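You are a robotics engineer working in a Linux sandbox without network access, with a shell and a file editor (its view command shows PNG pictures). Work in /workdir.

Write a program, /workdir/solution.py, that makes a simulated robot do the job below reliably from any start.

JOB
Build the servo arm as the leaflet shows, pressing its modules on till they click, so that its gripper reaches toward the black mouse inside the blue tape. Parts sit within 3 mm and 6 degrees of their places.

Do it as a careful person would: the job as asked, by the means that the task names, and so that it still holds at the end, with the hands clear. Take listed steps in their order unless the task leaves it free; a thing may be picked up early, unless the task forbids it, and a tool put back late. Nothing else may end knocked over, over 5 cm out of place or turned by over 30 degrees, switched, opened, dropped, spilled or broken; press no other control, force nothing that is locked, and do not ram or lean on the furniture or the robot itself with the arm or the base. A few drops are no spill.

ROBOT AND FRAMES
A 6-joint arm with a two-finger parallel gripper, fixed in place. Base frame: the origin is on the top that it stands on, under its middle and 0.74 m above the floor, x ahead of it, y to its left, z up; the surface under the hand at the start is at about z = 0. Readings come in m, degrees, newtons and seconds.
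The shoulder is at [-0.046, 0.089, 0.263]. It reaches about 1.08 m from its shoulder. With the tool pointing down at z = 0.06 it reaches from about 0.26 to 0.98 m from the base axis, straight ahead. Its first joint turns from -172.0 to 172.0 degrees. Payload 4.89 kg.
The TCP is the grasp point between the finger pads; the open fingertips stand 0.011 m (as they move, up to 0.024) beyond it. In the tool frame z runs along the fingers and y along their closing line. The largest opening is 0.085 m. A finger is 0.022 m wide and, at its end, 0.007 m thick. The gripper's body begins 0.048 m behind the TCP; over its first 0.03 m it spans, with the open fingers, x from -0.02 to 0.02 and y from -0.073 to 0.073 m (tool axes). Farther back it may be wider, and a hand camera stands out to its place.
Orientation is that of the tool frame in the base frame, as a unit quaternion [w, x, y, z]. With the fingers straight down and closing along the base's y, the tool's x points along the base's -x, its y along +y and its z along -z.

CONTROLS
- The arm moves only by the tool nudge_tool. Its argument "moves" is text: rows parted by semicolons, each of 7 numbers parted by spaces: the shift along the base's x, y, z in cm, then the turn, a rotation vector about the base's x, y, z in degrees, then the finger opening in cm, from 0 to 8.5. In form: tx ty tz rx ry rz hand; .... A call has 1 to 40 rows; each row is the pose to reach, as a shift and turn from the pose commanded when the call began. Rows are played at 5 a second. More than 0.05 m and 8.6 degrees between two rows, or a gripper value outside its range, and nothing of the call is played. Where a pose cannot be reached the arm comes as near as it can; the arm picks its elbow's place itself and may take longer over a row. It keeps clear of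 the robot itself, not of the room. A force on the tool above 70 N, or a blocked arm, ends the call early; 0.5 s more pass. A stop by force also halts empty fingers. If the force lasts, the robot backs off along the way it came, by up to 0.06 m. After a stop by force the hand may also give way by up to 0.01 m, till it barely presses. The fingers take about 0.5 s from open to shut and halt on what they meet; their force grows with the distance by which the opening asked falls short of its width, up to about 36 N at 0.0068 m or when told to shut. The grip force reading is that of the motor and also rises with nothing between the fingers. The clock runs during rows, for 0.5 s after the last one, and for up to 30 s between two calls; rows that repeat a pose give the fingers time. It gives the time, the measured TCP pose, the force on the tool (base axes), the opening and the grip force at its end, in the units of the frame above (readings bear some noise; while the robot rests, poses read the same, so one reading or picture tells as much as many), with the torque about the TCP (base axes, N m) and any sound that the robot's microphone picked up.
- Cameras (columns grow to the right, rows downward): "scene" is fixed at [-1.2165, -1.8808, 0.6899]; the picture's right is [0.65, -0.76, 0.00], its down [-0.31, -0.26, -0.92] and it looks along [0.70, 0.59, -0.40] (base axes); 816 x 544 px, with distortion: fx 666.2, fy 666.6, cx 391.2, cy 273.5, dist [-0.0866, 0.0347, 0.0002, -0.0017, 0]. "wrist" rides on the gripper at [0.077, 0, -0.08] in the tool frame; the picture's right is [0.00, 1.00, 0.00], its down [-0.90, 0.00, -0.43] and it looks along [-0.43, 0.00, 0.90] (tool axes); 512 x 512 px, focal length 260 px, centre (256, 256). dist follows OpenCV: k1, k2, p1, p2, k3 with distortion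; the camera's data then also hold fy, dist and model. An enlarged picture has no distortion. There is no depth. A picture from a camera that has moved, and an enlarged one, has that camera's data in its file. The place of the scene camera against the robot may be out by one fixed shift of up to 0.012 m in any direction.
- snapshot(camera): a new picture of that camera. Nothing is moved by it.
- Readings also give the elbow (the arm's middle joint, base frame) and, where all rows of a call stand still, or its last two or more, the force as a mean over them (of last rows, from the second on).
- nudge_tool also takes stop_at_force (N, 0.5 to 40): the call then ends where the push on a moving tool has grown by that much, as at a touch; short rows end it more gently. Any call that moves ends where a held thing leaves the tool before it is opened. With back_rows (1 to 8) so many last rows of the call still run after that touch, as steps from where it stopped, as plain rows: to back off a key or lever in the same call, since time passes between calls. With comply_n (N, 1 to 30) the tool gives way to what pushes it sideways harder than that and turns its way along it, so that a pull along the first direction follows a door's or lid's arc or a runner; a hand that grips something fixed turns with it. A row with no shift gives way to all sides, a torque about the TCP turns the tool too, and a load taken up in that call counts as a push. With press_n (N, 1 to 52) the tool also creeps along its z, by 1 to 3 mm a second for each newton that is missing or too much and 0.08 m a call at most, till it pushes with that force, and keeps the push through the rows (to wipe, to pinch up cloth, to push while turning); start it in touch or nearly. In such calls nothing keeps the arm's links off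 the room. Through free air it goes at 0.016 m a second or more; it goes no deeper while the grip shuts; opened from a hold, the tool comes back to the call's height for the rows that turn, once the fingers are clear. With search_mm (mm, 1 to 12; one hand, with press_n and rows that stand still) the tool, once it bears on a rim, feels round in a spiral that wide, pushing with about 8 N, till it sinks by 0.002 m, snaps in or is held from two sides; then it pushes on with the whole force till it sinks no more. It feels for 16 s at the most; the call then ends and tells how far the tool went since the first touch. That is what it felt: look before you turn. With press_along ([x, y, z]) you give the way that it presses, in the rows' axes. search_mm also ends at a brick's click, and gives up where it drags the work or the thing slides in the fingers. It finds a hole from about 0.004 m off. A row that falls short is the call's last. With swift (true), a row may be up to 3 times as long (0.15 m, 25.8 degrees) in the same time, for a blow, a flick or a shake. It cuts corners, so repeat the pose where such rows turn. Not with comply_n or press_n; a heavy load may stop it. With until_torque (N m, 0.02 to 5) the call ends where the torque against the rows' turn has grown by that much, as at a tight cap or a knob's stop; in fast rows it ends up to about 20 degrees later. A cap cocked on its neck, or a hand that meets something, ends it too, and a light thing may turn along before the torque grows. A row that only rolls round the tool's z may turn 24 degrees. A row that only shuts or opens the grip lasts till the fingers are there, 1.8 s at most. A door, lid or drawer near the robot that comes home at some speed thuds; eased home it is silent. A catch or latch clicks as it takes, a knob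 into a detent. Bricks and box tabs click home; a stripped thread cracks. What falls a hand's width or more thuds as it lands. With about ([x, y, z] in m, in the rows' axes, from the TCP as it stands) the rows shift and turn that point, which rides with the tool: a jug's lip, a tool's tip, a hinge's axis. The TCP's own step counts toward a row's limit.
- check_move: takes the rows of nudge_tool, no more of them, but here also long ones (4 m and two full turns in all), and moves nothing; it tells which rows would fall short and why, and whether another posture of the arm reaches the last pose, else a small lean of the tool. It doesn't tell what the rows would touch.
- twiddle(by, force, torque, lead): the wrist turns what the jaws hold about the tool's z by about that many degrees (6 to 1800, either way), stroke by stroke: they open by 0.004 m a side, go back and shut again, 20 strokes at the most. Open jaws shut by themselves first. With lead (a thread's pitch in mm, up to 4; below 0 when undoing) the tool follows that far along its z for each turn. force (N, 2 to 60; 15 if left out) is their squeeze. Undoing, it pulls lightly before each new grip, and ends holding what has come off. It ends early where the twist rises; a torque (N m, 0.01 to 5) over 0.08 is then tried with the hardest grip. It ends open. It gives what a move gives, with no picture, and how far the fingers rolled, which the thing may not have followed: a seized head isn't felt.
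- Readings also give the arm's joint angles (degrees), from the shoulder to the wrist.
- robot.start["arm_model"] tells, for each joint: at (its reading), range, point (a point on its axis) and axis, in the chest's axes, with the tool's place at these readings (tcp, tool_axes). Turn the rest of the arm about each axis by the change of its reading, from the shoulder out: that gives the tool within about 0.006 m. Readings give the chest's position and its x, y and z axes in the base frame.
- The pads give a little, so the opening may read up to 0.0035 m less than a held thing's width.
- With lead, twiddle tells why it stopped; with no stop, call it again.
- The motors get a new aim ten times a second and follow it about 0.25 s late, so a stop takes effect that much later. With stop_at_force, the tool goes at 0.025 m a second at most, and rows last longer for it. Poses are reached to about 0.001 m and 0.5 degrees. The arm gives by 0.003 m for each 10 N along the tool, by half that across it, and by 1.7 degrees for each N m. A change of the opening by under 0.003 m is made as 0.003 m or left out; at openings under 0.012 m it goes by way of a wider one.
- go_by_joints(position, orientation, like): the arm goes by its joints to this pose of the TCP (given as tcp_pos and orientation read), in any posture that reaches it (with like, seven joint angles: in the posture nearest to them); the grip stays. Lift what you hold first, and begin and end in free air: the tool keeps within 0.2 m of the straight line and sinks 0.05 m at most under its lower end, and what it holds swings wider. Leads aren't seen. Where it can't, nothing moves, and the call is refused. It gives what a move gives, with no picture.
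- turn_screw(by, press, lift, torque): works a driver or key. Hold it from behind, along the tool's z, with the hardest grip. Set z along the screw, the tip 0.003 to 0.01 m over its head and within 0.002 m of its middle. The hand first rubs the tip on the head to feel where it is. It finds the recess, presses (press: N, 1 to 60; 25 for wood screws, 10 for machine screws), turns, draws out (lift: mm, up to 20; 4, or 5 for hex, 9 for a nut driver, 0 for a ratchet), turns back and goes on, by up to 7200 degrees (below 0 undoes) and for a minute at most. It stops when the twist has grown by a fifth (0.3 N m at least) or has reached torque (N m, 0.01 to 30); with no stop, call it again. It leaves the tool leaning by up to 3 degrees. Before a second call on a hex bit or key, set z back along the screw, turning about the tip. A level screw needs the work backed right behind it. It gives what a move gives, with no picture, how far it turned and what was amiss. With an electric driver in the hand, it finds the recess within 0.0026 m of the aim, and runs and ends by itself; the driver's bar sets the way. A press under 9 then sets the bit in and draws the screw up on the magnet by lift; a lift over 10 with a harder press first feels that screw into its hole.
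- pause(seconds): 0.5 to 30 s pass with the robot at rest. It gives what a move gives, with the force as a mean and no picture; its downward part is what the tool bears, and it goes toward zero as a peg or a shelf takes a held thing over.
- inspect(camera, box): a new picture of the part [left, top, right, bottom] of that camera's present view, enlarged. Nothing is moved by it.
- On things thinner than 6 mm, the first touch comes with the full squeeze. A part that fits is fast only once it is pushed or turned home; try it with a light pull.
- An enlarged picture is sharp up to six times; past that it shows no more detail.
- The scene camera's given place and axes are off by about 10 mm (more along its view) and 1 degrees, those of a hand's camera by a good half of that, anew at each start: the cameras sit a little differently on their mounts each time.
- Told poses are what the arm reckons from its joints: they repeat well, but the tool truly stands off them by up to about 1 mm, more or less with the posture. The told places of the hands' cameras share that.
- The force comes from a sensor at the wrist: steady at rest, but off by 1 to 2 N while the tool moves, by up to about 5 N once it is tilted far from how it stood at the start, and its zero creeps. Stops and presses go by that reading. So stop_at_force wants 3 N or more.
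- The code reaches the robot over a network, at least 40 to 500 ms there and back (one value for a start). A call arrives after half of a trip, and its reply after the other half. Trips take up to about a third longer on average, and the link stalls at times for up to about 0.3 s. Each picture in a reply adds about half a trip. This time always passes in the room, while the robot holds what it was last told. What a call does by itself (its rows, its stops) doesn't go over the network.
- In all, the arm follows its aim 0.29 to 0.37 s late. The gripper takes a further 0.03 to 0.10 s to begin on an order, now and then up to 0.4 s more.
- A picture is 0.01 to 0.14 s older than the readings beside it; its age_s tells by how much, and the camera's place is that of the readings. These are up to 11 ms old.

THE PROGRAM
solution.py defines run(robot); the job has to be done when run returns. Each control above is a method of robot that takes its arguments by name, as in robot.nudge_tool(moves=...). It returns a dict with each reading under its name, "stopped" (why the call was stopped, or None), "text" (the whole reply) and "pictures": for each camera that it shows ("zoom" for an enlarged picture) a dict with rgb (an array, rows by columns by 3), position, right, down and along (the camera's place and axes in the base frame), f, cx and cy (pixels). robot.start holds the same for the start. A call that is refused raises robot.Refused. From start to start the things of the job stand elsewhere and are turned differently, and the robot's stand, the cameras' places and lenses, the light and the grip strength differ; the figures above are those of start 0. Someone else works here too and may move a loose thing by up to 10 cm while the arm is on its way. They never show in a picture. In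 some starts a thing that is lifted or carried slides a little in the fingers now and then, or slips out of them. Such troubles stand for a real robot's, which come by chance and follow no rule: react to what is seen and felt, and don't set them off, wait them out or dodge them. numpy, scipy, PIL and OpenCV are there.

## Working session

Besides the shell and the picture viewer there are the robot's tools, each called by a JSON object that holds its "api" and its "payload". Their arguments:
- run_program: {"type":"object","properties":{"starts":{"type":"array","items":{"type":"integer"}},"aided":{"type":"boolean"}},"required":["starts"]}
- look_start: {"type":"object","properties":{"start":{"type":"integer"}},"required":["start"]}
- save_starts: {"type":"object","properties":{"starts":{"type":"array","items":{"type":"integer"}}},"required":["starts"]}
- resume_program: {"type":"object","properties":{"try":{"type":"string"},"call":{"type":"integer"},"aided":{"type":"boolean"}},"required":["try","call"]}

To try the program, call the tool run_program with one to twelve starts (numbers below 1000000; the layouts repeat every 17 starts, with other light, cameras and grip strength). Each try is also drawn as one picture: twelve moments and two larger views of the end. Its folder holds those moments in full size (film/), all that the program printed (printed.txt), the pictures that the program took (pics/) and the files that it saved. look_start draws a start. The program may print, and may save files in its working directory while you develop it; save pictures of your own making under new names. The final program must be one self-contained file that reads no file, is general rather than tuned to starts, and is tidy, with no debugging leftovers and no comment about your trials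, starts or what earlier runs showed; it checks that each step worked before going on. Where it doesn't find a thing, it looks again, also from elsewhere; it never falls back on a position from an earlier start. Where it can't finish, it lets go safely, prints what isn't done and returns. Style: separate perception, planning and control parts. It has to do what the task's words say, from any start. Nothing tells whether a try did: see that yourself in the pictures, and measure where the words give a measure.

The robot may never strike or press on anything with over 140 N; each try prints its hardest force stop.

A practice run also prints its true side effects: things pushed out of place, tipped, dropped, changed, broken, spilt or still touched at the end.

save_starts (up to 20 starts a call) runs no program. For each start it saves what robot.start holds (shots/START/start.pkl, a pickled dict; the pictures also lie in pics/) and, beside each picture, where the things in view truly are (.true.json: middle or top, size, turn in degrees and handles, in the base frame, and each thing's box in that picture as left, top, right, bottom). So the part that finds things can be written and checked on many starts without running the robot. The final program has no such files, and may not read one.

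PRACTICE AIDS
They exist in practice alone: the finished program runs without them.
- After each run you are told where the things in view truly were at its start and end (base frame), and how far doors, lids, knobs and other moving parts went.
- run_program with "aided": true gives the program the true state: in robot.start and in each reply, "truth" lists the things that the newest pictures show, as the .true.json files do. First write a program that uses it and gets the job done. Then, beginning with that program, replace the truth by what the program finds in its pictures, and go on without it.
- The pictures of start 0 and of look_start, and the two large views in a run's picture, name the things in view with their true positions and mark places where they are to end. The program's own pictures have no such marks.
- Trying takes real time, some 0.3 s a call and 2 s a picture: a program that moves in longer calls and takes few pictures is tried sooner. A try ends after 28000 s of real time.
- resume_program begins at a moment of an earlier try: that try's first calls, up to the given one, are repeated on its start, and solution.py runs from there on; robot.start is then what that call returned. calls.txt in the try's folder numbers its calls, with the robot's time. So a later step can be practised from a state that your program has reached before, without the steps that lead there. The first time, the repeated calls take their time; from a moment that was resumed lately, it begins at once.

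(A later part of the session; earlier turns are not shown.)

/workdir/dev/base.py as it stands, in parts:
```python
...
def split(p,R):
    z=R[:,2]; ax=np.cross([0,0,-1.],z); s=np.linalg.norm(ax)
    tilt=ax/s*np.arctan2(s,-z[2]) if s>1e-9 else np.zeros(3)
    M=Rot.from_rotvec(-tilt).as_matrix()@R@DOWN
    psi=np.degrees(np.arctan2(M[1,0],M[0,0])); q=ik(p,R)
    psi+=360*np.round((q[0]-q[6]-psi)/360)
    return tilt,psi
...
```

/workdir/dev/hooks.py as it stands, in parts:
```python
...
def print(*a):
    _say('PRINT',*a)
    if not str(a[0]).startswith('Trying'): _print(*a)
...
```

View /workdir/dev/o.png

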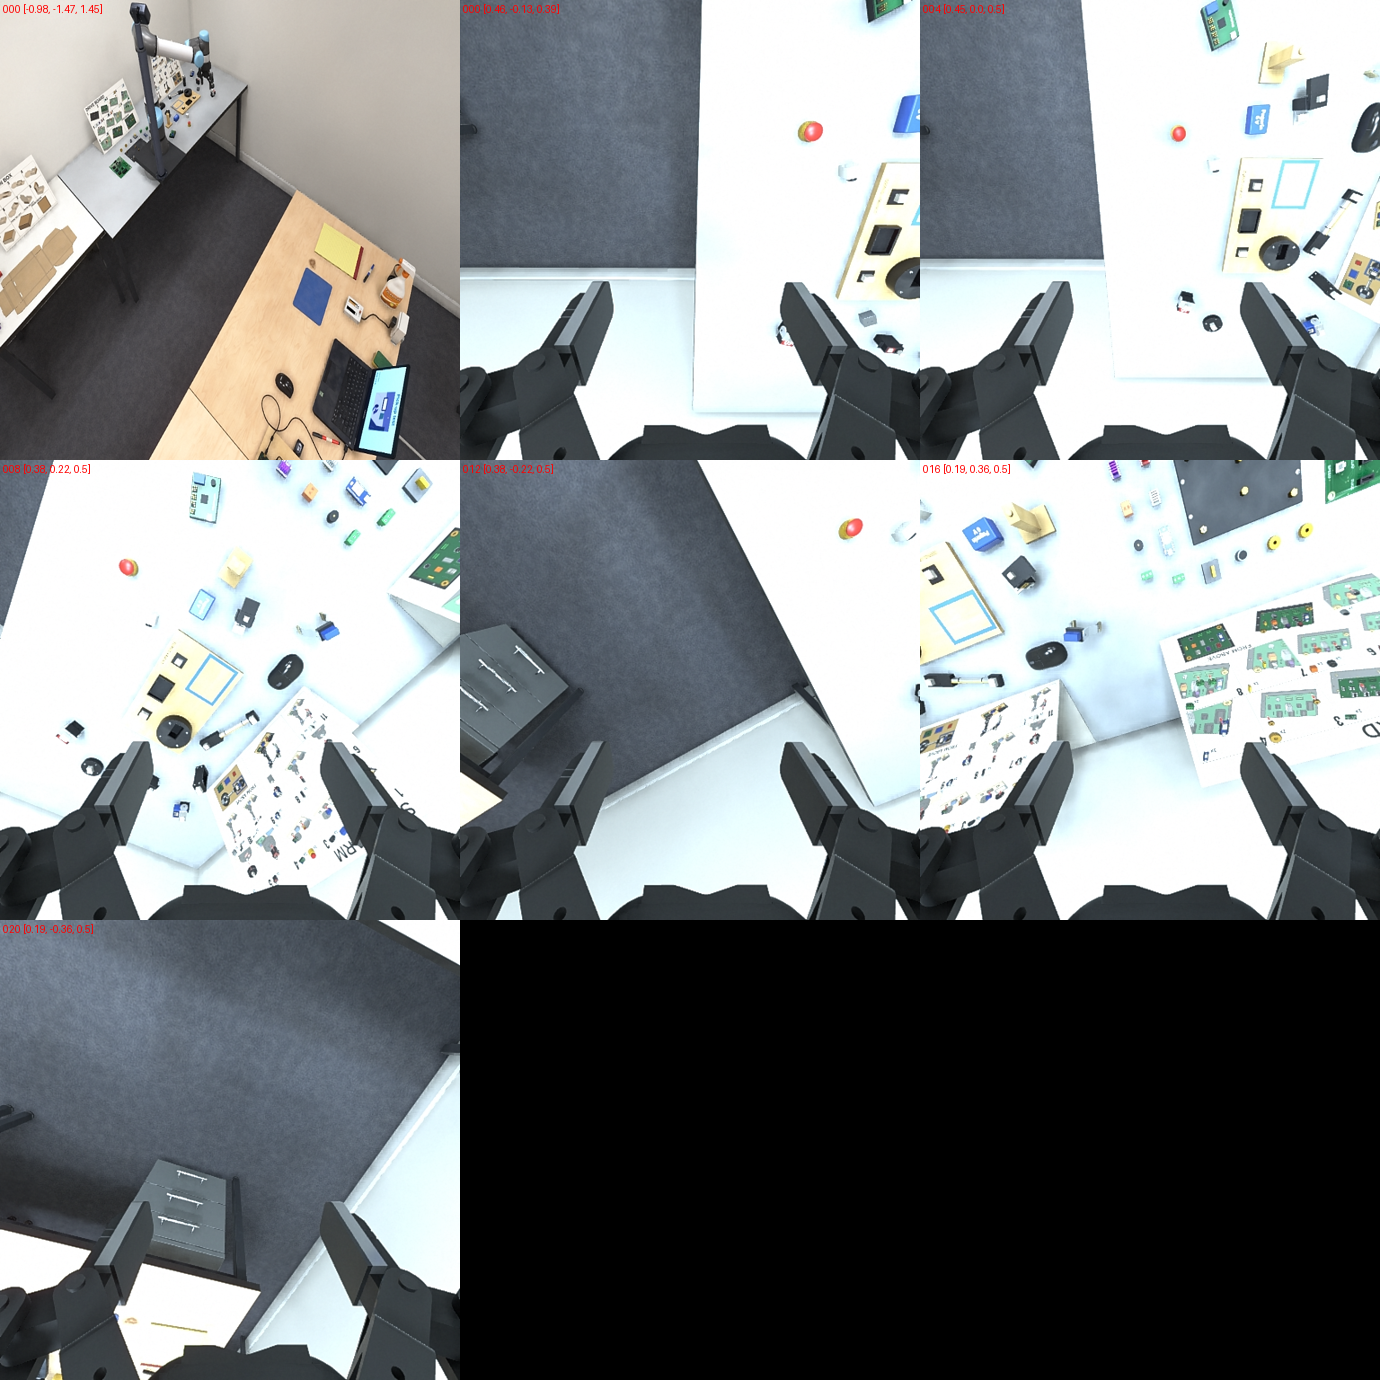

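```bash
cd /workdir; cat src/30_edges.py; sed -n 1,60p src/20_kit.py
```

```text
# ======================================================================================
# Perception
# ======================================================================================

# How the materials look, as red, green and blue over those of the table.
COLOURS = {
    'table': (1, 1, 1), 'black': (0.26, 0.26, 0.26), 'gloss': (0.2, 0.2, 0.2), 'wheel': (0.36, 0.36, 0.37),
    'white': (1.35, 1.32, 1.26), 'metal': (1, 1, 1), 'steel': (0.72, 0.72, 0.72), 'shaded steel': (0.52, 0.52, 0.52),
    'blue': (0.45, 0.58, 1.05), 'red': (1.1, 0.36, 0.32), 'yellow': (0.7, 0.54, 0.22), 'green': (0.42, 0.66, 0.52),
    'wood': (1.25, 1.0, 0.65), 'tape': (0.4, 0.7, 1.1), 'tan': (0.62, 0.57, 0.45), 'paper': (1.2, 1.15, 1.1),
    'socket': (0.42, 0.42, 0.42),
}
FICKLE = ('metal', 'steel', 'shaded steel', 'yellow', 'socket')     # these look much lighter or darker with the light


def blurred(image, sigma):
    return cv2.GaussianBlur(image, (0, 0), sigma)


class Lens:
    """What is learnt of the wrist camera: where it truly sits on the tool, and how it shows the table."""

    def __init__(self):
        self.mount = TOLD_MOUNT.copy()
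        self.table = np.full(3, 128.0)


class View:
    """One picture of the wrist camera, with the tool's pose and opening at that moment."""

    def __init__(self, picture, tool, opening, lens):
        self.rgb = picture['rgb']
        self.focal = picture['f']
        self.centre = np.array([picture['cx'], picture['cy']]) - 0.5
        self.size = np.array(self.rgb.shape[1::-1])
        self.tool, self.opening, self.lens = tool, opening, lens

    @property
    def frame(self):
        return self.tool @ self.lens.mount

    def smooth(self):
        return blurred(self.rgb.astype(np.float32), 0.8)

    def free_of_hand(self):
        """One where the hand does not hide the picture."""
        coarse = np.stack(np.meshgrid(*(np.arange(4.0, side, 8) for side in self.size)), -1)
        free = np.isinf(self.behind_hand(coarse.reshape(-1, 2), grow=3.0)).reshape(coarse.shape[:2])
        return cv2.resize(cv2.erode(free.astype(np.float32), np.ones((3, 3))), tuple(self.size))

    def pixels(self, points):
        seen = apply(inverse(self.frame), points)
        return seen[..., :2] / np.maximum(seen[..., 2:], 1.0) * self.focal + self.centre

    def rays(self, pixels):
        """Rays through pixels, scaled to advance by one along the camera's axis."""
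        return np.c_[(pixels - self.centre) / self.focal, np.ones(len(pixels))] @ self.frame[:3, :3].T

    def holds(self, pixels, margin=0):
        return ((pixels > margin) & (pixels < self.size - 1 - margin)).all(-1)

    def sample(self, image, pixels):
        grid = pixels.astype(np.float32)
        return cv2.remap(image, grid[..., 0], grid[..., 1], cv2.INTER_LINEAR, borderMode=cv2.BORDER_REPLICATE)

    def behind_hand(self, pixels, grow=1.0):
        """How far along each pixel's ray the hand begins; infinite where it is not in the way."""
        rays = self.rays(pixels) @ self.tool[:3, :3]
        rays[np.abs(rays) < 1e-9] = 1e-9
        boxes = hand_boxes(self.opening)[:7] + np.array([-grow, grow])[:, None]
        reach = (boxes[:, :, None] - self.lens.mount[:3, 3]) / rays
        enter, leave = reach.min(1).max(2), reach.max(1).min(2)
        return np.where((enter < leave) & (enter > 0), enter, np.inf).min(0)


@dataclass
class Outline:
    """Points on the edges that a shape should show in a view."""
    points: np.ndarray      # in the base frame
    pixels: np.ndarray
    normals: np.ndarray     # across the edge, in the picture
    change: np.ndarray      # the way the colour changes along the normal; zero if unknown
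    scale: float            # pixels per mm
    length: float           # mm of edge per point


def outline(view, shape, place, others=(), spacing=5.0):
    """The visible edges between unlike materials. Others are (shape, pose) that may stand in the way."""
    eye = apply(inverse(place), view.frame[:3, 3])
    scale = view.focal / np.linalg.norm(eye - shape.middle)
    ends, owner, crease = [], [], []
    for number, solid in enumerate(shape.solids):
        facing = (solid.planes[:, :3] @ eye + solid.planes[:, 3] > 0)[solid.sides]
        square = (solid.planes[solid.sides[:, 0], :3] * solid.planes[solid.sides[:, 1], :3]).sum(1) < 0.1
        inner = facing.all(1) & square & (solid.material == 'white')
        used = inner | (facing[:, 0] != facing[:, 1])
        ends.append(solid.edges[used])
        owner.append(np.full(used.sum(), number))
        crease.append(inner[used])
    ends, owner, crease = np.concatenate(ends), np.concatenate(owner), np.concatenate(crease)
    drawn = view.pixels(apply(place, ends))
    counts = np.minimum(np.linalg.norm(drawn[:, 1] - drawn[:, 0], axis=1) / spacing + 0.7, 200).astype(int)
    edge = np.repeat(np.arange(len(ends)), counts)
    share = (np.arange(len(edge)) - (np.cumsum(counts) - counts)[edge] + 0.5) / counts[edge]
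    points = apply(place, ends[edge, 0] + share[:, None] * (ends[edge, 1] - ends[edge, 0]))
    pixels = view.pixels(points)
    inside = view.holds(pixels, 5)
    edge, points, pixels = edge[inside], points[inside], pixels[inside]
    normals = unit(drawn[edge, 1] - drawn[edge, 0])[:, ::-1] * [-1, 1]

    rays = view.rays(np.concatenate([pixels, pixels - 1.2 * normals, pixels + 1.2 * normals]))
    depth, hit = (a.reshape(3, -1) for a in shape.cast(eye, rays @ place[:3, :3]))
    distance = apply(inverse(view.frame), points)[:, 2]
    names = np.array([solid.material for solid in shape.solids] + ['table'])
    before, after = names[hit[1]], names[hit[2]]
    visible = (depth[0] > distance - 0.4) & ((hit[1] == owner[edge]) | (hit[2] == owner[edge]))
    hand = view.behind_hand(pixels)
    visible &= (hand > distance) & (np.isinf(hand) | (hit[1:] >= 0).all(0))
    for other, there in others:
        start = apply(inverse(there), view.frame[:3, 3])
        far, which = (a.reshape(3, -1) for a in other.cast(start, rays @ there[:3, :3]))
        visible &= far[0] > distance - 1.0
        behind = np.array([solid.material for solid in other.solids] + ['table'])[which]
        before = np.where(far[1] < depth[1], behind[1], before)
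        after = np.where(far[2] < depth[2], behind[2], after)
        depth = np.minimum(depth, far)
    change = np.array([np.subtract(COLOURS[b], COLOURS[a]) for a, b in zip(before, after)]).reshape(-1, 3)
    dark = np.isin([before, after], ('black', 'gloss'))
    known = (np.linalg.norm(change, axis=1) > 0.5) & (dark.any(0) | ~np.isin([before, after], FICKLE).any(0))
    keep = visible & (((before != after) & ~dark.all(0)) | crease[edge])
    return Outline(points[keep], pixels[keep], normals[keep], (unit(change) * known[:, None])[keep],
                   scale, spacing / scale)


def find_edges(view, lines, reach):
    """For each point of an outline: how many pixels off the picture's edge lies, and its contrast."""
    reach = max(3, int(reach * lines.scale))
    steps = np.arange(-reach - 2.0, reach + 3.0)
    across = lines.pixels[:, None] + steps[None, :, None] * lines.normals[:, None]
    along = (lines.normals[:, ::-1] * [1, -1])[:, None]
    profile = np.mean([view.sample(view.smooth, across + side * along) for side in (-1.5, 0, 1.5)], axis=0)
    slope = (profile[:, 2:] - profile[:, :-2]) / 2
    as_expected = (slope * lines.change[:, None]).sum(2)
    slope = np.where(lines.change.any(1)[:, None], as_expected, np.linalg.norm(slope, axis=2))
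    left, mid, right = slope[:, :-2], slope[:, 1:-1], slope[:, 2:]
    steps = steps[2:-2]
    peaks = (mid >= left) & (mid > right)
    merit = peaks * np.sqrt(np.maximum(mid, 0)) * np.exp(-0.7 * (steps / reach) ** 2)
    best = (np.arange(len(merit)), merit.argmax(1))
    fine = 0.5 * (left - right)[best] / np.minimum((left - 2 * mid + right)[best], -1e-6)
    return steps[best[1]] + np.clip(fine, -1, 1), np.where(merit[best] > 0, mid[best], 0)


def edge_equations(view, lines, reach):
    """Misses in mm, their weights, and the way each point has to move to shrink its miss."""
    if not len(lines.points):
        return np.zeros(0), np.zeros(0), np.zeros((0, 3))
    offset, contrast = find_edges(view, lines, reach)
    seen = apply(inverse(view.frame), lines.points)
    way = np.c_[lines.normals, -(lines.normals * seen[:, :2]).sum(1) / seen[:, 2]]
    weight = np.clip((contrast - 1.5) / 6, 0, 1) * lines.length / 10 / 0.15 ** 2
    return offset * seen[:, 2] / view.focal, weight, way @ view.frame[:3, :3].T


def motion_columns(points, way, about):
    """How the misses answer to a shift along, and a turn about, the axes of a frame."""
    return np.c_[way @ about[:3, :3], np.radians(np.cross(points - about[:3, 3], way) @ about[:3, :3])]


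def robust_step(matrix, miss, weight, sigmas, so_far, reach):
    """Least squares step that pays little heed to outliers and keeps near the first guess."""
    prior = np.asarray(sigmas, float) ** -2
    step = np.zeros(len(prior))
    for tolerance in np.geomspace(reach, max(reach / 4, 0.25), 6):
        trust = weight / (1 + ((miss - matrix @ step) / tolerance) ** 2) ** 2
        step = np.linalg.solve(matrix.T @ (matrix * trust[:, None]) + np.diag(prior),
                               matrix.T @ (trust * miss) - prior * so_far)
    return step


@dataclass
class Sighting:
    """A fitted pose, and for each view the share of the outline that the picture bears out."""
    place: np.ndarray
    support: np.ndarray


ON_TABLE = (20, 20, 0.25, 0.05, 0.05, 20)
ANYHOW = (10, 10, 10, 15, 15, 15)
POSE_NOISE = 0.25


def fit_pose(shape, place, views, sigmas=ON_TABLE, reaches=(4, 2.5, 1.5, 1, 0.8), others=(), axes=None):
    """Moves a shape till its edges meet those in the views.

    The sigmas say how freely it may shift along and turn about the given axes (else the base's).
    """
    sigmas = np.r_[sigmas, np.full(3 * len(views), POSE_NOISE if len(views) > 1 else 1e-3)]
    total = np.zeros(len(sigmas))
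    for reach in reaches:
        about = pose(apply(place, shape.middle), np.eye(3) if axes is None else axes)
        rows, misses, weights = [], [], []
        for k, view in enumerate(views):
            own = slice(6 + 3 * k, 9 + 3 * k)
            lines = outline(view, shape, shifted(place, total[own]), others)
            miss, weight, way = edge_equations(view, lines, reach)
            block = np.zeros((len(miss), len(sigmas)))
            block[:, :6], block[:, own] = motion_columns(lines.points, way, about), way
            rows.append(block), misses.append(miss), weights.append(weight)
        step = robust_step(np.concatenate(rows), np.concatenate(misses), np.concatenate(weights), sigmas, total, reach)
        total += step
        place = about @ small_pose(step[:6]) @ inverse(about) @ place
    return Sighting(place, np.array([support(view, shape, shifted(place, total[6 + 3 * k:9 + 3 * k]), others)
                                     for k, view in enumerate(views)]))


def support(view, shape, place, others=()):
    """The share of a shape's outline that a view bears out; not a number if little of it shows."""
    lines = outline(view, shape, place, others)
    if len(lines.points) < 12:
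        return np.nan
    offset, contrast = find_edges(view, lines, 1.5)
    return float(np.mean((np.abs(offset) < max(0.6 * lines.scale, 0.9)) & (contrast > 2.0)))


def calibrate(lens, views, board):
    """Finds the camera's place on the tool and the board's pose from views of the board."""
    sigmas = np.r_[30, 30, 3, 0.1, 0.1, 10, 10, 10, 10, 1, 1, 1, np.full(3 * len(views), POSE_NOISE)]
    total = np.zeros(len(sigmas))
    for reach in (7, 5, 4, 3, 2, 1.5, 1, 1):
        rows, misses, weights = [], [], []
        for k, view in enumerate(views):
            own = slice(12 + 3 * k, 15 + 3 * k)
            lines = outline(view, BOARD, shifted(board, total[own]), spacing=7)
            miss, weight, way = edge_equations(view, lines, reach)
            block = np.zeros((len(miss), len(sigmas)))
            block[:, :6] = motion_columns(lines.points, way, board)
            block[:, 6:12], block[:, own] = -motion_columns(lines.points, way, view.frame), way
            rows.append(block), misses.append(miss), weights.append(weight * 0.2)
        step = robust_step(np.concatenate(rows), np.concatenate(misses), np.concatenate(weights), sigmas, total, reach)
        total += step
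        board = board @ small_pose(step[:6])
        lens.mount = lens.mount @ small_pose(step[6:12])
    return Sighting(board, np.array([support(view, BOARD, shifted(board, total[12 + 3 * k:15 + 3 * k]))
                                     for k, view in enumerate(views)]))


def calibrate_fully(lens, views, board):
    """Calibrates till the result stands still and all views bear it out; the board's pose, or None.

    Views that never come to agree are left out, as long as four remain.
    """
    for _ in range(10):
        found = calibrate(lens, views, board)
        steady, board = difference(board, found.place)[0] < 0.15, found.place
        agreeing = [view for view, share in zip(views, found.support) if share > 0.6]
        if steady and len(agreeing) == len(views):
            return board
        if steady and len(agreeing) < 4:
            break
        views = agreeing if steady else views
    return None


def guess_mount(lens, views, boards):
    """Roughly places the camera so that the board's poses, found view by view, come to agree."""
    middles = np.array([board[:3, 3] for board in boards])
    rows = [np.c_[view.frame[:3, :3], -np.eye(3)] for view in views]
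    matrix = np.r_[np.concatenate(rows), np.diag([0.05, 0.05, 0.05, 0, 0, 1])]
    wanted = np.r_[-middles.ravel(), np.zeros(6)]
    answer = np.linalg.lstsq(matrix, wanted, rcond=None)[0]
    lens.mount = lens.mount @ pose(answer[:3])
    return pose(answer[3:], yaw=yaw_of(np.sum(boards, axis=0)))


# ======================================================================================
# The kit, the things round it and the robot's hand
# ======================================================================================

@dataclass(frozen=True)
class Pinch:
    """A place where a part is held to be pressed home, in the part's own frame."""
    closing: tuple          # the line along which the fingers close
    point: tuple            # midway between the two faces that they meet
    width: float
    depth: float            # how far the fingertips reach past the point


@dataclass(frozen=True)
class Part:
    """A loose part. Its frame lies in its underside, with the axes of the board when built in."""
    shape: Shape
    seat: tuple             # where its frame goes, in the board's frame
    mate: tuple             # the middle of its socket or plug, in its own frame; it is pressed over this
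    travel: float           # how far it slides on from the first touch till it is home
    period: float           # the least turn after which it looks and fits the same
    pinches: tuple
    parent: str = ''        # the part that it goes on, if not the board
    clicks: bool = True
    round_piece: tuple = ()         # axis and diameter of a piece that can be held from all round
    keyed_unseen: bool = False      # its socket has corners that do not show from above

    @property
    def is_disc(self):
        """Whether only its peg tells how it is turned about its upright axis."""
        return Z in self.round_piece and not self.keyed_unseen


X, Y, Z = (1, 0, 0), (0, 1, 0), (0, 0, 1)
DECK = 13.7                 # the board's top over the table
FOOT = DECK + 2.3           # the floor of the tray and of the base servo's pocket
COLUMN = (75.0, 35.0)       # the axis of the arm on the board


def socket(x, y, wide):
    """The mouth of a square socket in a part's underside."""
    return box('socket', (x - wide / 2, x + wide / 2), (y - wide / 2, y + wide / 2), (-0.04, 0))


def joint_servo(body, label):
    return Shape(box('black', 30, 32, (0, 12.5)), box(body, (-9, 29.8), 33.6, (12.5, 32.3), 0.6),
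                 box(label, (12.3, 28.2), 26, (32.3, 32.4)), box('metal', 22, 41.5, (35, 38)),
                 box('metal', 16, (18.3, 20.7), (14, 35)), box('metal', 16, (-20.7, -18.3), (14, 35)),
                 peg(0, 0, 12, 18, 38, 10))


def gripper_jaw(side):
    bend = [(x, side * (y + t), z) for x in (-8, 8) for t in (0, 2.5) for y, z in ((14, 66), (25, 36))]
    return (box('metal', 16, sorted((14 * side, 16.5 * side)), (66, 96)), Solid('metal', bend),
            box('metal', 16, sorted((25 * side, 27.5 * side)), (16, 36)),
            box('tan', 17.5, sorted((23.5 * side, 28.5 * side)), (0, 16)))
```

```bash
cd /workdir; sed -n 1,241p src/35_search.py; cat src/37_survey.py
```

```text
FAINT_EDGE, CLEAR_EDGE = 0.018, 0.07


def ramp(values, zero, one):
    return np.clip((values - zero) / (one - zero), 0, 1)


def table_colour(views):
    """The commonest grey in some views."""
    colours = np.concatenate([view.smooth[::4, ::4].reshape(-1, 3) for view in views])
    light = colours.mean(1)
    grey = (np.ptp(colours, axis=1) < 0.25 * light) & (light > 0.45 * np.percentile(light, 90))
    return np.median(colours[grey], axis=0)


@dataclass
class Grid:
    """Square cells on a plane: the frame of its first cell, the cells' size, and their numbers in x and y."""
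    frame: np.ndarray
    cell: float
    size: tuple

    @classmethod
    def about(cls, frame, half, cell):
        counts = np.ceil(np.broadcast_to(half, 2) / cell).astype(int)
        return cls(frame @ pose((*(-counts * cell), 0)), cell, tuple(2 * counts + 1))

    def points(self, columns, rows):
        return apply(self.frame, np.stack([columns * self.cell, rows * self.cell, np.zeros(np.shape(rows))], -1))

    def all_points(self):
        return self.points(*np.meshgrid(*map(np.arange, self.size)))

    def cells(self, points, eye=None):
        """Where points fall on the grid: straight down, or along the rays from an eye."""
        local = apply(inverse(self.frame), points)
        if eye is not None:
            eye = apply(inverse(self.frame), eye)
            local = eye + (local - eye) * eye[2] / np.maximum(eye[2] - local[..., 2:], 5.0)
        return local[..., :2] / self.cell

    def raised(self, height):
        return Grid(self.frame @ pose((0, 0, height)), self.cell, self.size)

    def gather(self, view, image):
        """A view's image laid on the grid."""
        camera = np.array([[view.focal, 0, view.centre[0]], [0, view.focal, view.centre[1]], [0, 0, 1]])
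        matrix = camera @ (inverse(view.frame) @ self.frame)[:3, [0, 1, 3]] * [self.cell, self.cell, 1]
        flat = cv2.warpPerspective(image, matrix, self.size, flags=cv2.INTER_LINEAR | cv2.WARP_INVERSE_MAP)
        depth = matrix[2, 0] * np.arange(self.size[0]) + matrix[2, 1] * np.arange(self.size[1])[:, None] + matrix[2, 2]
        flat[depth < 20] = 0
        return flat


def tints(ratios):
    """Darkness and two axes of hue, from colours over the table's; all are zero on the table."""
    red, green, blue = cv2.split(ratios)
    light = np.maximum(np.maximum(red, green), blue)
    warm, verdant = (red - blue) / (light + 0.15), (1.15 * green - 0.58 * (red + blue)) / (light + 0.15)
    strength = cv2.magnitude(warm, verdant)
    gain = ramp(strength, 0.1, 0.35) / (strength + 1e-6)
    return [ramp(light, 0.56, 0.34), warm * gain, verdant * gain]


def edge_channels(ratios):
    """The edges' strength times the cosine and sine of twice their direction."""
    roots = np.sqrt(ratios)
    along_x, along_y = (cv2.Sobel(roots, cv2.CV_32F, *way, scale=0.125) for way in ((1, 0), (0, 1)))
    xx, yy, xy = (cv2.transform(a * b, np.full((1, 3), 1 / 3))
                  for a, b in ((along_x, along_x), (along_y, along_y), (along_x, along_y)))
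    gain = 1.3 * ramp(np.sqrt(xx + yy), FAINT_EDGE, CLEAR_EDGE) / (xx + yy + 1e-9)
    return [blurred(channel * gain, 0.9) for channel in (xx - yy, 2 * xy)]


def features(ratios):
    return np.array(tints(ratios) + edge_channels(ratios))


def features_on(grid, view):
    """A view's features on a grid, and where they hold."""
    blur = 0.4 * grid.cell * view.focal / np.linalg.norm(view.frame[:3, 3] - grid.points(*np.divide(grid.size, 2)))
    ratios = grid.gather(view, blurred(view.smooth, max(blur, 0.3)) / view.lens.table.astype(np.float32))
    valid = cv2.erode((grid.gather(view, view.free_of_hand) > 0.9).astype(np.float32), np.ones((5, 5)))
    return features(ratios) * valid, valid


def paint(sheets, grid, eye):
    """Draws lists of (shape, pose) on a grid as an eye sees them, one below the other: colours and cover."""
    width, height = grid.size
    canvas = np.zeros((len(sheets), 2 * height, 2 * width, 4), np.uint8)
    canvas[..., :3] = 128
    for sheet, things in zip(canvas, sheets):
        for shape, place in things:
            cuts = np.cumsum([len(solid.points) for solid in shape.solids])
            outlines = np.split((grid.cells(apply(place, shape.points), eye) * 32 + 8).astype(np.int32), cuts)
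            for number in shape.back_to_front(apply(inverse(place), eye)):
                material = shape.solids[number].material
                colour = [128.0 * value for value in COLOURS[material]] + [40 if material == 'metal' else 128]
                cv2.fillConvexPoly(sheet, cv2.convexHull(outlines[number]), colour, shift=4)
    strip = cv2.resize(canvas.reshape(-1, 2 * width, 4), None, fx=0.5, fy=0.5, interpolation=cv2.INTER_AREA)
    strip = strip.astype(np.float32) / 128
    return blurred(strip[..., :3], 0.5), strip[..., 3]


def templates(shape, places, grid, eye):
    """For a shape in each place: the features it should show, the cells' weights (with a rim), and its cover."""
    colours, cover = paint([[(shape, place)] for place in places], grid, eye)
    weight = np.where((cover > 0.3) & (cover < 0.33), cover, cv2.dilate(np.sign(cover), np.ones((5, 5))))
    sheets = (len(places), -1, grid.size[0])
    return features(colours).reshape(5, *sheets), weight.reshape(sheets), cover.reshape(sheets)


def backdrop(seen, things, grid, eye):
    """The tints that some known things should show, and how the features seen differ from theirs."""
    colours, cover = paint([sorted(things, key=lambda thing: apply(thing[1], thing[0].middle)[2])], grid, eye)
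    expected = features(colours)
    alike = np.min([np.linalg.norm(seen[:3] - np.roll(expected[:3], way, (1, 2)), axis=0)
                    for way in itertools.product((-1, 0, 1), repeat=2)], axis=0) < 0.5
    covered = cv2.dilate(cover, np.ones((3, 3))) > 0
    edged = cv2.dilate(cv2.magnitude(*expected[3:]), np.ones((3, 3))) > 0.3
    return expected[:3], np.concatenate([(seen - expected)[:3] * ~(alike & covered), seen[3:] * ~edged])


def match(views, shape, attitudes, spot, reach, others=(), cell=2.0):
    """Tries a shape in each attitude all round a spot: the best (likeness, pose) for each attitude.

    The likeness compares what the shape would change in the known scene with what is seen to differ from it.
    """
    plane = pose(np.add(spot, (0, 0, 10)))
    places = [shifted(attitude, spot) for attitude in attitudes]
    corners = np.concatenate([apply(place, shape.corners) for place in places])
    steps = int(reach / cell)
    sums = np.zeros((2, len(places), 2 * steps + 1, 2 * steps + 1), np.float32)
    for view in views:
        eye = view.frame[:3, 3]
        extent = Grid(plane, cell, (1, 1)).cells(corners, eye).clip(-150, 150)
        low, high = np.floor(extent.min(0)) - 4, np.ceil(extent.max(0)) + 5
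        small = Grid(plane @ pose((*low * cell, 0)), cell, tuple((high - low).astype(int)))
        large = Grid(small.frame @ pose((-steps * cell, -steps * cell, 0)), cell,
                     tuple(fft.next_fast_len(int(side) + 2 * steps, real=True) for side in small.size))
        seen, valid = features_on(large, view)
        behind, seen = backdrop(seen, others, large, eye) if others else (0 * seen[:3], seen)
        behind, seen = behind * valid, seen * valid
        image = fft.rfft2(np.array([*seen, -(seen[:3] * behind).sum(0), (behind ** 2).sum(0), (seen ** 2).sum(0),
                                    0.3 + 0.7 * valid, *(-2 * behind)]))[:, None]
        for first in range(0, len(places), 24):
            wanted, weight, cover = templates(shape, places[first:first + 24], small, eye)
            pattern = fft.rfft2(np.array([*(wanted * weight), cover, weight, (wanted ** 2).sum(0) * weight]),
                                valid.shape).conj()
            shared = (image[:6] * pattern[:6]).sum(0)
            total = (image[6:9] * pattern[5:]).sum(0) + (image[9:] * pattern[:3]).sum(0)
            sums[:, first:first + 24] += fft.irfft2([shared, total], valid.shape)[..., :2 * steps + 1, :2 * steps + 1]
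    found = []
    for scores, place in zip(2 * sums[0] / np.maximum(sums[1], 1), places):
        row, column = np.unravel_index(scores.argmax(), scores.shape)
        found.append((float(scores[row, column]), shifted(place, ((column - steps) * cell, (row - steps) * cell, 0))))
    return found


def all_yaws(rest, period=360.0, step=15.0):
    return [pose(yaw=yaw) @ rest for yaw in np.arange(0, period, step)]


def read_words(shape, period, place, views):
    """Turns a standing shape so that its words read best: (how well they do, pose)."""
    grid = Grid.about(pose((0, 0, shape.high[2])), shape.high[:2] - 1, 0.4)
    sheet = np.zeros(grid.size[::-1], np.float32)
    for text, xs, ys in shape.words:
        ink = np.zeros((120, 60 * len(text)), np.uint8)
        cv2.putText(ink, text, (10, 80), cv2.FONT_HERSHEY_SIMPLEX, 2, 255, 7)
        left, top, width, height = cv2.boundingRect(ink)
        (x0, y0), (x1, y1) = np.round(grid.cells(np.c_[xs, ys, (0, 0)])).astype(int)
        sheet[y0:y1, x0:x1] = cv2.resize(ink[top:top + height, left:left + width][::-1], (x1 - x0, y1 - y0),
                                         interpolation=cv2.INTER_AREA)
    sheet = blurred(sheet, 2.0)[8:-8, 8:-8]
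    options = []
    for turned in (place @ pose(yaw=spin) for spin in np.arange(0, 360, period)):
        top = replace(grid, frame=turned @ grid.frame)
        flat = [top.gather(view, view.smooth[..., 0])[2:-2, 2:-2] for view in views]
        fits = [cv2.matchTemplate(blurred(image - blurred(image, 12), 1.2), sheet, cv2.TM_CCOEFF_NORMED)
                for image in flat]
        options.append((np.abs(fits).max((1, 2)).mean(), turned))
    return max(options, key=score)


def judge(shape, period, found, views, others):
    """The merit of a sighting, and its pose, turned so that the shape's words read best."""
    spot = foot(shape, found.place)
    alike = match(views, shape, [shifted(found.place, -spot)], spot, 0, others, 1.5)[0][0]
    merit = 0.6 * alike + 0.4 * np.nan_to_num(found.support, nan=0.3).mean()
    facing = [view for view in views if unit(view.frame[:3, 3] - spot) @ found.place[:3, 2] > 0.4]
    if shape.words and facing:
        legible, turned = read_words(shape, period, found.place, facing)
        return merit + legible - 0.6, turned
    return merit, found.place


def polish(shape, period, place, views, others=(), reach=8.0):
    """Fits a shape near a pose, keeping its height and tilt: (merit, pose). With no reach, edges alone lead it."""
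    if not views:
        return 0.0, place
    all_round = period < 90 and abs(place[2, 2]) > 0.999
    turns, sigmas = ((0,), ON_TABLE[:5] + (0.001,)) if all_round else (np.arange(-9, 10, 3), ON_TABLE)
    if reach:
        spot = foot(shape, place)
        attitudes = [pose(yaw=yaw) @ shifted(place, -spot) for yaw in turns]
        place = max(match(views, shape, attitudes, spot, reach, others), key=score)[1]
    return judge(shape, period, fit_pose(shape, place, views, sigmas, (3.5, 2.5, 1.5, 1, 0.8), others), views, others)


def look_alikes(part, place, views, others):
    """Poses that may be mistaken for a part's: end for end, and for a disc the best of its turns about its axis."""
    spot = foot(part.shape, place)
    ends = [shifted(place, -spot)]
    if part.period > 180 or place[2, 2] < 0.9:
        ends.append(pose(yaw=180) @ ends[0])
    if not part.is_disc:
        return [shifted(end, spot) for end in ends[1:]]
    turns = [[end @ pose(yaw=spin) for spin in np.arange(0, part.period, 10)] for end in ends]
    return [max(match(views, part.shape, attitudes, spot, 14, others), key=score)[1] for attitudes in turns]


def examine(part, place, views, others, earlier=()):
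    """Fits a part near where it is thought to be: (merit, pose).

    It is taken to be turned otherwise only if the views, with any earlier ones, speak clearly for that.
    """
    fit = functools.partial(polish, part.shape, part.period, others=others)
    merit, fitted = max((fit(place, views, reach=reach) for reach in (0, 14)), key=score)
    needed = 0.02 if place[2, 2] > 0.9 else 0.1
    for rival_merit, rival in [fit(start, views) for start in look_alikes(part, fitted, views, others)]:
        gain = rival_merit - merit
        if gain > 0 and earlier:
            gain += len(earlier) * (fit(rival, earlier, reach=0)[0] - fit(fitted, earlier, reach=0)[0])
        if gain > needed:
            merit, fitted = rival_merit, rival
    return merit, fitted




LEAST_MERIT = 0.55          # of a sighting that may be a part
CLEAR_MERIT = 0.66          # of a sighting from close by that leaves no doubt
SURE_MERIT = 0.72           # of one from afar that needs no second look


def bare_table(view):
    """For each pixel: whether it shows bare table, and whether it shows anything but the hand."""
    shrink = min(1.0, 290 / view.focal)
    ratios = cv2.resize(view.smooth, None, fx=shrink, fy=shrink, interpolation=cv2.INTER_AREA) / view.lens.table
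    found = features(ratios.astype(np.float32))
    busy = ((found[:3] ** 2).sum(0) > 0.2) | ((found[3:] ** 2).sum(0) > 0.1)
    busy = cv2.morphologyEx(busy.astype(np.float32), cv2.MORPH_CLOSE, np.ones((7, 7)))
    return np.dstack([(1 - cv2.resize(busy, tuple(view.size))) * view.free_of_hand, view.free_of_hand])


class Relief:
    """How high things may stand on each cell of the table: up to where the views see bare table past them."""

    LEVELS = np.arange(4.0, 280, 8)

    def __init__(self, grid, views):
        self.grid = grid
        masks = [bare_table(view) for view in views]
        standing = np.ones(grid.size[::-1], bool)
        self.height = np.zeros(standing.shape)
        self.hint = np.zeros(standing.shape, bool)
        for level in self.LEVELS:
            bare, seen = cv2.split(sum(grid.raised(level).gather(view, mask) for view, mask in zip(views, masks)))
            standing &= (seen > 0.5) & (bare < np.maximum(0.3 * seen, 0.5))
            self.height[standing] = level + 4
            if level < 120:
                self.hint |= standing | ((seen > 2.5) & (bare < (0.45 if level < 20 else 0.25) * seen))
            if level == self.LEVELS[0]:
                self.bare = (seen > 0.5) & ~standing
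        solid = cv2.morphologyEx(self.bare.astype(np.uint8), cv2.MORPH_OPEN, np.ones((9, 9)))
        labels, count = ndimage.label(solid)
        largest = labels == 1 + np.argmax(ndimage.sum(solid, labels, range(1, count + 1))) if count else solid
        self.table = np.zeros(standing.shape, np.uint8)
        if largest.any():
            cv2.fillConvexPoly(self.table, cv2.convexHull(cv2.findNonZero(largest.astype(np.uint8))), 1)

    def under(self, things, margin):
        """The cells under some things, or within a margin of them."""
        mask = np.zeros(self.table.shape, np.uint8)
        for shape, place in things:
            for solid in shape.solids:
                corners = np.round(self.grid.cells(apply(place, solid.points)) * 16).astype(np.int32)
                cv2.fillConvexPoly(mask, cv2.convexHull(corners), 1, shift=4)
        return ndimage.distance_transform_edt(1 - mask) * self.grid.cell <= margin if mask.any() else mask > 0

    def spots(self, things, spacing=24.0):
        """Points that cover what stands free on the table and is none of the given things."""
        hint = (self.hint & (self.table > 0) & ~self.under(things, 8.0)).astype(np.uint8)
        hint = cv2.morphologyEx(hint, cv2.MORPH_CLOSE, np.ones((4, 4)))
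        depth = ndimage.distance_transform_edt(hint) * self.grid.cell
        near_bare = ndimage.distance_transform_edt(~self.bare) * self.grid.cell < 30
        merit = np.where(near_bare & (depth > 5), blurred(depth, 1.5), 0)
        found = []
        while merit.any():
            row, column = np.unravel_index(merit.argmax(), merit.shape)
            found.append(self.grid.points(column, row))
            covered = max(spacing, depth[row, column] + 6) / self.grid.cell
            cv2.circle(merit, (int(column), int(row)), int(covered), 0, -1)
        return found

    def clutter(self, things):
        """Points on the surface of all that is none of the given things. Wide patches are taken to be flat."""
        unknown = ((self.height > 0) & (self.table > 0) & ~self.under(things, 12.0)).astype(np.uint8)
        labels, _ = ndimage.label(cv2.morphologyEx(unknown, cv2.MORPH_OPEN, np.ones((4, 4))))
        wide = np.bincount(labels.ravel())[labels] * self.grid.cell ** 2 > 70 ** 2
        filled = self.LEVELS[:, None, None] < np.minimum(self.height, np.where(wide, 40, 120)) * (labels > 0)
        level, row, column = np.nonzero(filled & ~ndimage.binary_erosion(filled, border_value=1))
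        return self.grid.points(column, row) + np.outer(self.LEVELS[level] + 4, Z)


def best_views(views, spot, count, margin=30.0):
    """The views that look down on a spot most steeply and show a margin round it."""
    ring = np.add(spot, [margin * heading(a) + (0, 0, 20) for a in range(0, 360, 90)])
    options = []
    for view in views:
        pixels, sight = view.pixels(ring), view.frame[:3, 3] - spot
        shown = np.mean(view.sample(view.free_of_hand, pixels[None]).ravel() * view.holds(pixels))
        options.append((unit(sight)[2] + shown - 0.12 * np.linalg.norm(sight) / view.focal, shown, view))
    return [view for _, shown, view in sorted(options, key=score, reverse=True)[:count] if shown > 0.7]


def could_be(shape, seen):
    """Whether some features hold the hues and the darkness that a shape needs."""
    materials = {solid.material for solid in shape.solids if solid.material != 'black' or solid is shape.solids[0]}
    dark, warm, verdant = seen[:3]
    amounts = {'blue': warm < -0.5, 'red': (warm > 0.4) & (verdant < -0.15), 'green': verdant > 0.15,
               'wood': warm > 0.5, 'gloss': dark > 0.5, 'black': dark > 0.3}
    return all(amounts[material].sum() >= 4 for material in materials & amounts.keys())


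def recognise(kinds, spots, views, known):
    """Finds standing things at some spots. The kinds map names to (shape, period); gives (merit, pose) by name."""
    guesses = {name: [] for name in kinds}
    for spot in spots:
        chosen = best_views(views, spot, 2)
        for name, (shape, period) in kinds.items():
            grid = Grid.about(pose(spot), shape.radius + 20, 2.0)
            if any(could_be(shape, features_on(grid, view)[0]) for view in chosen):
                attitudes = all_yaws(rests(shape)[0], period, 15 if shape.radius < 70 else 10)
                guesses[name].append(max(match(chosen, shape, attitudes, spot, max(20, shape.radius / 2)), key=score))
    polished = []
    for name, (shape, period) in kinds.items():
        fits = []
        for place in best_guesses(guesses[name], period, 60):
            fits.append((*polish(shape, period, place, best_views(views, foot(shape, place), 4), known), name))
            if len(fits) >= 3 and max(map(score, fits)) > SURE_MERIT:
                break
        polished += fits
    found = {}
    for merit, place, name in sorted(polished, key=score, reverse=True):
        taken = [(kinds[other][0], there) for other, (_, there) in found.items()] + known
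        if merit > LEAST_MERIT and name not in found and not overlaps(kinds[name][0], place, taken):
            found[name] = merit, place
    return found


def best_guesses(guesses, period, count, least=0.3):
    """The best few distinct poses out of some (likeness, pose)."""
    spins, chosen = np.array([turn((0, 0, angle)) for angle in np.arange(0, 360, period)]), []
    for likeness, place in sorted(guesses, key=score, reverse=True):
        if likeness < least or len(chosen) == count:
            break
        steps = [inverse(other) @ place for other in chosen]
        if all(np.linalg.norm(step[:3, 3]) > 8 or (spins * step[:3, :3]).sum((1, 2)).max() < 2.8 for step in steps):
            chosen.append(place)
    return chosen


def resting_attitudes(part):
    step = 15 if part.shape.radius < 70 else 10
    return [attitude for rest in rests(part.shape, part.period)
            for attitude in all_yaws(rest, part.period if abs(rest[2, 2]) > 0.999 else 360, step)]


def tiles(middle, reach):
    """A square region as squares (middle, reach) so small that one look-alike cannot outdo a part in all of them."""
    if reach <= 150:
        return [(middle, reach)]
    return [(middle + np.array([x, y, 0]) * reach / 1.5, reach / 3 + 10) for x in (-1, 0, 1) for y in (-1, 0, 1)]


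def far_apart(shape, sightings, count):
    """The best few of some (merit, pose) that lie at different spots."""
    found = []
    for merit, place in sorted(sightings, key=score, reverse=True):
        if merit > 0.25 and all(np.linalg.norm(foot(shape, other) - foot(shape, place)) > 35 for _, other in found):
            found.append((merit, place))
    return found[:count]


def seek(part, views, floors, others):
    """Where a part may lie on some floors, given as (middle, reach): some (merit, pose)."""
    shape, polished = part.shape, []
    guesses = [guess for middle, reach in floors
               for guess in match(views, shape, resting_attitudes(part), middle, reach, others, 2.5)]
    for place in best_guesses(guesses, part.period, 40, 0.15):
        spot = foot(shape, place)
        crowd = sum(np.linalg.norm(foot(shape, other) - spot) < 30 for _, other in polished)
        if crowd < 5 and len(polished) < 12 and not overlaps(shape, place, others, 10.0):
            polished.append(polish(shape, part.period, place, best_views(views, spot, 4), others))
    return polished


def fit_anyhow(part, guess, views, others):
    """Fits a part whose middle lies about as guessed, but which may be turned in any way: (merit, pose)."""
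    shape, period, middle = part.shape, part.period, apply(guess, part.shape.middle)

    def tried(places, reach):
        spot = middle - (0, 0, 10)
        return match(views, shape, [shifted(place, -spot) for place in places], spot, reach, others, 2.5)

    def about_middle(place, step):
        centre = pose(apply(place, shape.middle))
        return centre @ step @ inverse(centre) @ place

    lays = [laid(shape, up)[:3, :3] for up in unlike(directions(200), period, 24)]
    turned = [turn((0, 0, yaw)) @ lay for lay in lays for yaw in range(0, 360, 20)]
    guesses = tried([guess] + [pose(middle - axes @ shape.middle, axes) for axes in turned], 20)
    for angle, rise in ((14, 8), (7, 4)):
        steps = [small_pose((0, 0, z * rise, *np.multiply(way, angle)))
                 for *way, z in itertools.product((-1, 0, 1), repeat=4)]
        leading = best_guesses(guesses, period, 6, -1)
        guesses = tried([about_middle(place, step) for place in leading for step in steps], 8)
    fits = [fit_pose(shape, place, views, ANYHOW, (4, 3, 2.5, 2, 1.5, 1, 0.8), others)
            for place in best_guesses(guesses, period, 6, -1)]
    return max((judge(shape, period, found, views, others) for found in fits), key=score)


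def study(part, guess, views, levels, others):
    """Fits a part that lies about as guessed, resting on one of some levels or else anyhow: (merit, pose)."""
    shape, period, middle = part.shape, part.period, apply(guess, part.shape.middle)
    guesses = [found for level in levels
               for found in match(views, shape, resting_attitudes(part), np.r_[middle[:2], level], 30, others)]
    leading = best_guesses(guesses, period, 6, -1)
    best = max((polish(shape, period, place, views, others) for place in leading), key=score)
    for rise, enough in ((0, 0.85), (15, 0.68), (-15, 0.62), (30, 0.62)):
        if best[0] > enough:
            break
        merit, place = fit_anyhow(part, shifted(guess, (0, 0, rise)), views, others)
        shift = np.linalg.norm(apply(place, shape.middle) - apply(best[1], shape.middle))
        if merit > best[0] + 0.03 and (shift > 1.5 or angle_between(place[2, :3], best[1][2, :3]) > 4):
            best = merit, place
    return best


def overlaps(shape, place, things, depth=2.0):
    """Whether a shape reaches into one of some things by more than a depth."""
    own, middle = apply(place, surface(shape)), apply(place, shape.middle)
    return any(other.gap(apply(inverse(there), own)).min() < -depth for other, there in things
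               if np.linalg.norm(apply(there, other.middle) - middle) < other.radius + shape.radius - depth)


def print_pattern(view):
    """For each pixel: how much lighter or darker it is than those round it, and whether it is free of the hand."""
    grey = np.log(view.smooth.mean(2) + 10)
    pattern = np.tanh(5 * (blurred(grey, view.focal / 220) - blurred(grey, view.focal / 50)))
    return np.dstack([pattern * view.free_of_hand, view.free_of_hand])


def find_leaflets(views, board):
    """Finds the sloping sheets behind the board: the planes on which their print looks alike from all views."""
    low, ridge = LEAFLET.low[1], LEAFLET.points[LEAFLET.points[:, 2].argmax()]
    slope = np.degrees(np.arctan2(ridge[2], ridge[1] - low))
    prints = [print_pattern(view) for view in views]
    cell, width = 5.0, int((LEAFLET.high[0] - LEAFLET.low[0]) / 5.0)
    tries = []
    for yaw, foot in itertools.product(np.arange(-8, 9, 2), np.arange(120, 380, 5)):
        base = board @ pose((0, foot, 0), yaw=yaw)
        grid = Grid(base @ pose((-1000, 0, 0), turn((slope, 0, 0))), cell, (340, 36))
        flat = np.array([grid.gather(view, image) for view, image in zip(views, prints)])
        count = flat[..., 1].sum(0)
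        agreed = (flat[..., 0].sum(0) ** 2 - (flat[..., 0] ** 2).sum(0)) / (count * (count - 1) + 4)
        evidence = (np.sqrt(np.maximum(agreed.mean(0), 0)) - 0.19) * ramp(count.mean(0), 1, 6)
        profile = np.convolve(evidence, np.ones(width) / width, 'same')
        for column in np.flatnonzero(profile == ndimage.maximum_filter(profile, width)):
            tries.append((profile[column], base @ pose((column * cell - 1000, -low, 0))))
    found = []
    for merit, place in sorted(tries, key=score, reverse=True):
        if merit > 0.025 and all(abs((inverse(other) @ place)[0, 3]) > 0.9 * width * cell for other in found):
            near = sorted(views, key=lambda view: np.linalg.norm((view.frame - place)[:2, 3]))[:12]
            sigmas = (0.01, 4, 0.2, 0.05, 0.05, 1.5)
            place = fit_pose(LEAFLET, place, near, sigmas, (8, 5, 3), axes=place[:3, :3]).place
            slid = [place @ pose((shift, 0, 0)) for shift in np.arange(-30, 31, 2.0)]
            merits = [np.nanmean([support(view, LEAFLET, there) for view in near] + [0]) for there in slid]
            found.append(slid[np.argmax(merits)])
    return found
```

```bash
cd /workdir; cat > dev/expo.py <<'E'
import glob,cv2,numpy as np,re,os
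seen={}
for r in sorted(glob.glob('/workdir/runs/*_start*')):
    s=int(r.split('start')[1])
    fs=sorted(glob.glob(r+'/pics/*_wrist.png'))
    if len(fs)<6 or s in seen or not fs[0].endswith('000_wrist.png'): continue
    a=cv2.imread(fs[0])[...,::-1]
    t=[]
    for f in fs[1:12]:
        c=cv2.imread(f)[:300:4,::4,::-1].reshape(-1,3).astype(float); l=c.mean(1)
        g=(np.ptp(c,axis=1)<0.25*l)&(l>0.45*np.percentile(l,90)); t.append(np.median(c[g],0))
    seen[s]=(np.median(t,0),a.mean(),np.median(a),np.percentile(a,95))
for s,v in sorted(seen.items(),key=lambda kv:-kv[1][0].max())[:22]+sorted(seen.items(),key=lambda kv:-kv[1][0].max())[-6:]: print(s,s%17,v[0],np.round(v[1:]))
print(len(seen))
E
python dev/expo.py; cat runs/065_start8010/pics/008_wrist.json; ls shots | wc -l; df -h /workdir | tail -1
```

```text
8010 3 [255. 255. 255.] [171. 201. 255.]
999331 3 [206. 209. 212.] [175. 199. 250.]
12 12 [203. 211. 203.] [131. 157. 230.]
5001 3 [189. 200. 206.] [152. 186. 235.]
7005 1 [190. 190. 186.] [139. 164. 221.]
7016 12 [186. 186. 186.] [145. 178. 221.]
0 0 [184. 178. 163.] [134. 152. 215.]
8 8 [184. 181. 171.] [138. 165. 216.]
6004 3 [181. 183. 172.] [124. 143. 204.]
4 4 [182. 181. 167.] [118.  82. 224.]
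17 0 [179. 182. 176.] [143. 173. 223.]
102 0 [182. 173. 169.] [131. 149. 193.]
8000 10 [169. 177. 180.] [132. 160. 208.]
8001 11 [167. 175. 180.] [131. 166. 212.]
6000 16 [171. 179. 177.] [161. 179. 235.]
8005 15 [175. 172. 162.] [143. 158. 223.]
111 9 [174. 166. 154.] [115. 130. 187.]
116 14 [164. 170. 174.] [120. 157. 192.]
1 1 [172. 167. 159.] [142. 159. 201.]
866025 11 [164. 172. 166.] [124. 153. 194.]
7004 0 [168. 172. 162.] [105. 123. 187.]
115 13 [171. 161. 152.] [112. 130. 175.]
535897 6 [129. 128. 121.] [101. 114. 158.]
10 10 [126. 123. 123.] [100. 118. 153.]
5002 4 [126. 121. 118.] [ 97. 115. 147.]
7011 7 [120. 126. 125.] [ 81. 101. 134.]
5003 5 [125. 125. 120.] [109. 122. 157.]
108 6 [120. 119. 115.] [ 97. 115. 141.]
111
{"position": [0.3773, 0.2223, 0.5001], "right": [-0.5758, 0.8176, -0.0013], "down": [0.7381, 0.5204, 0.4294], "along": [0.3517, 0.2462, -0.9031], "f": 260.2, "cx": 256.0, "cy": 256.0, "age_s": 0.024}67
/dev/vda        252G  9.7G   72G  12% /
```

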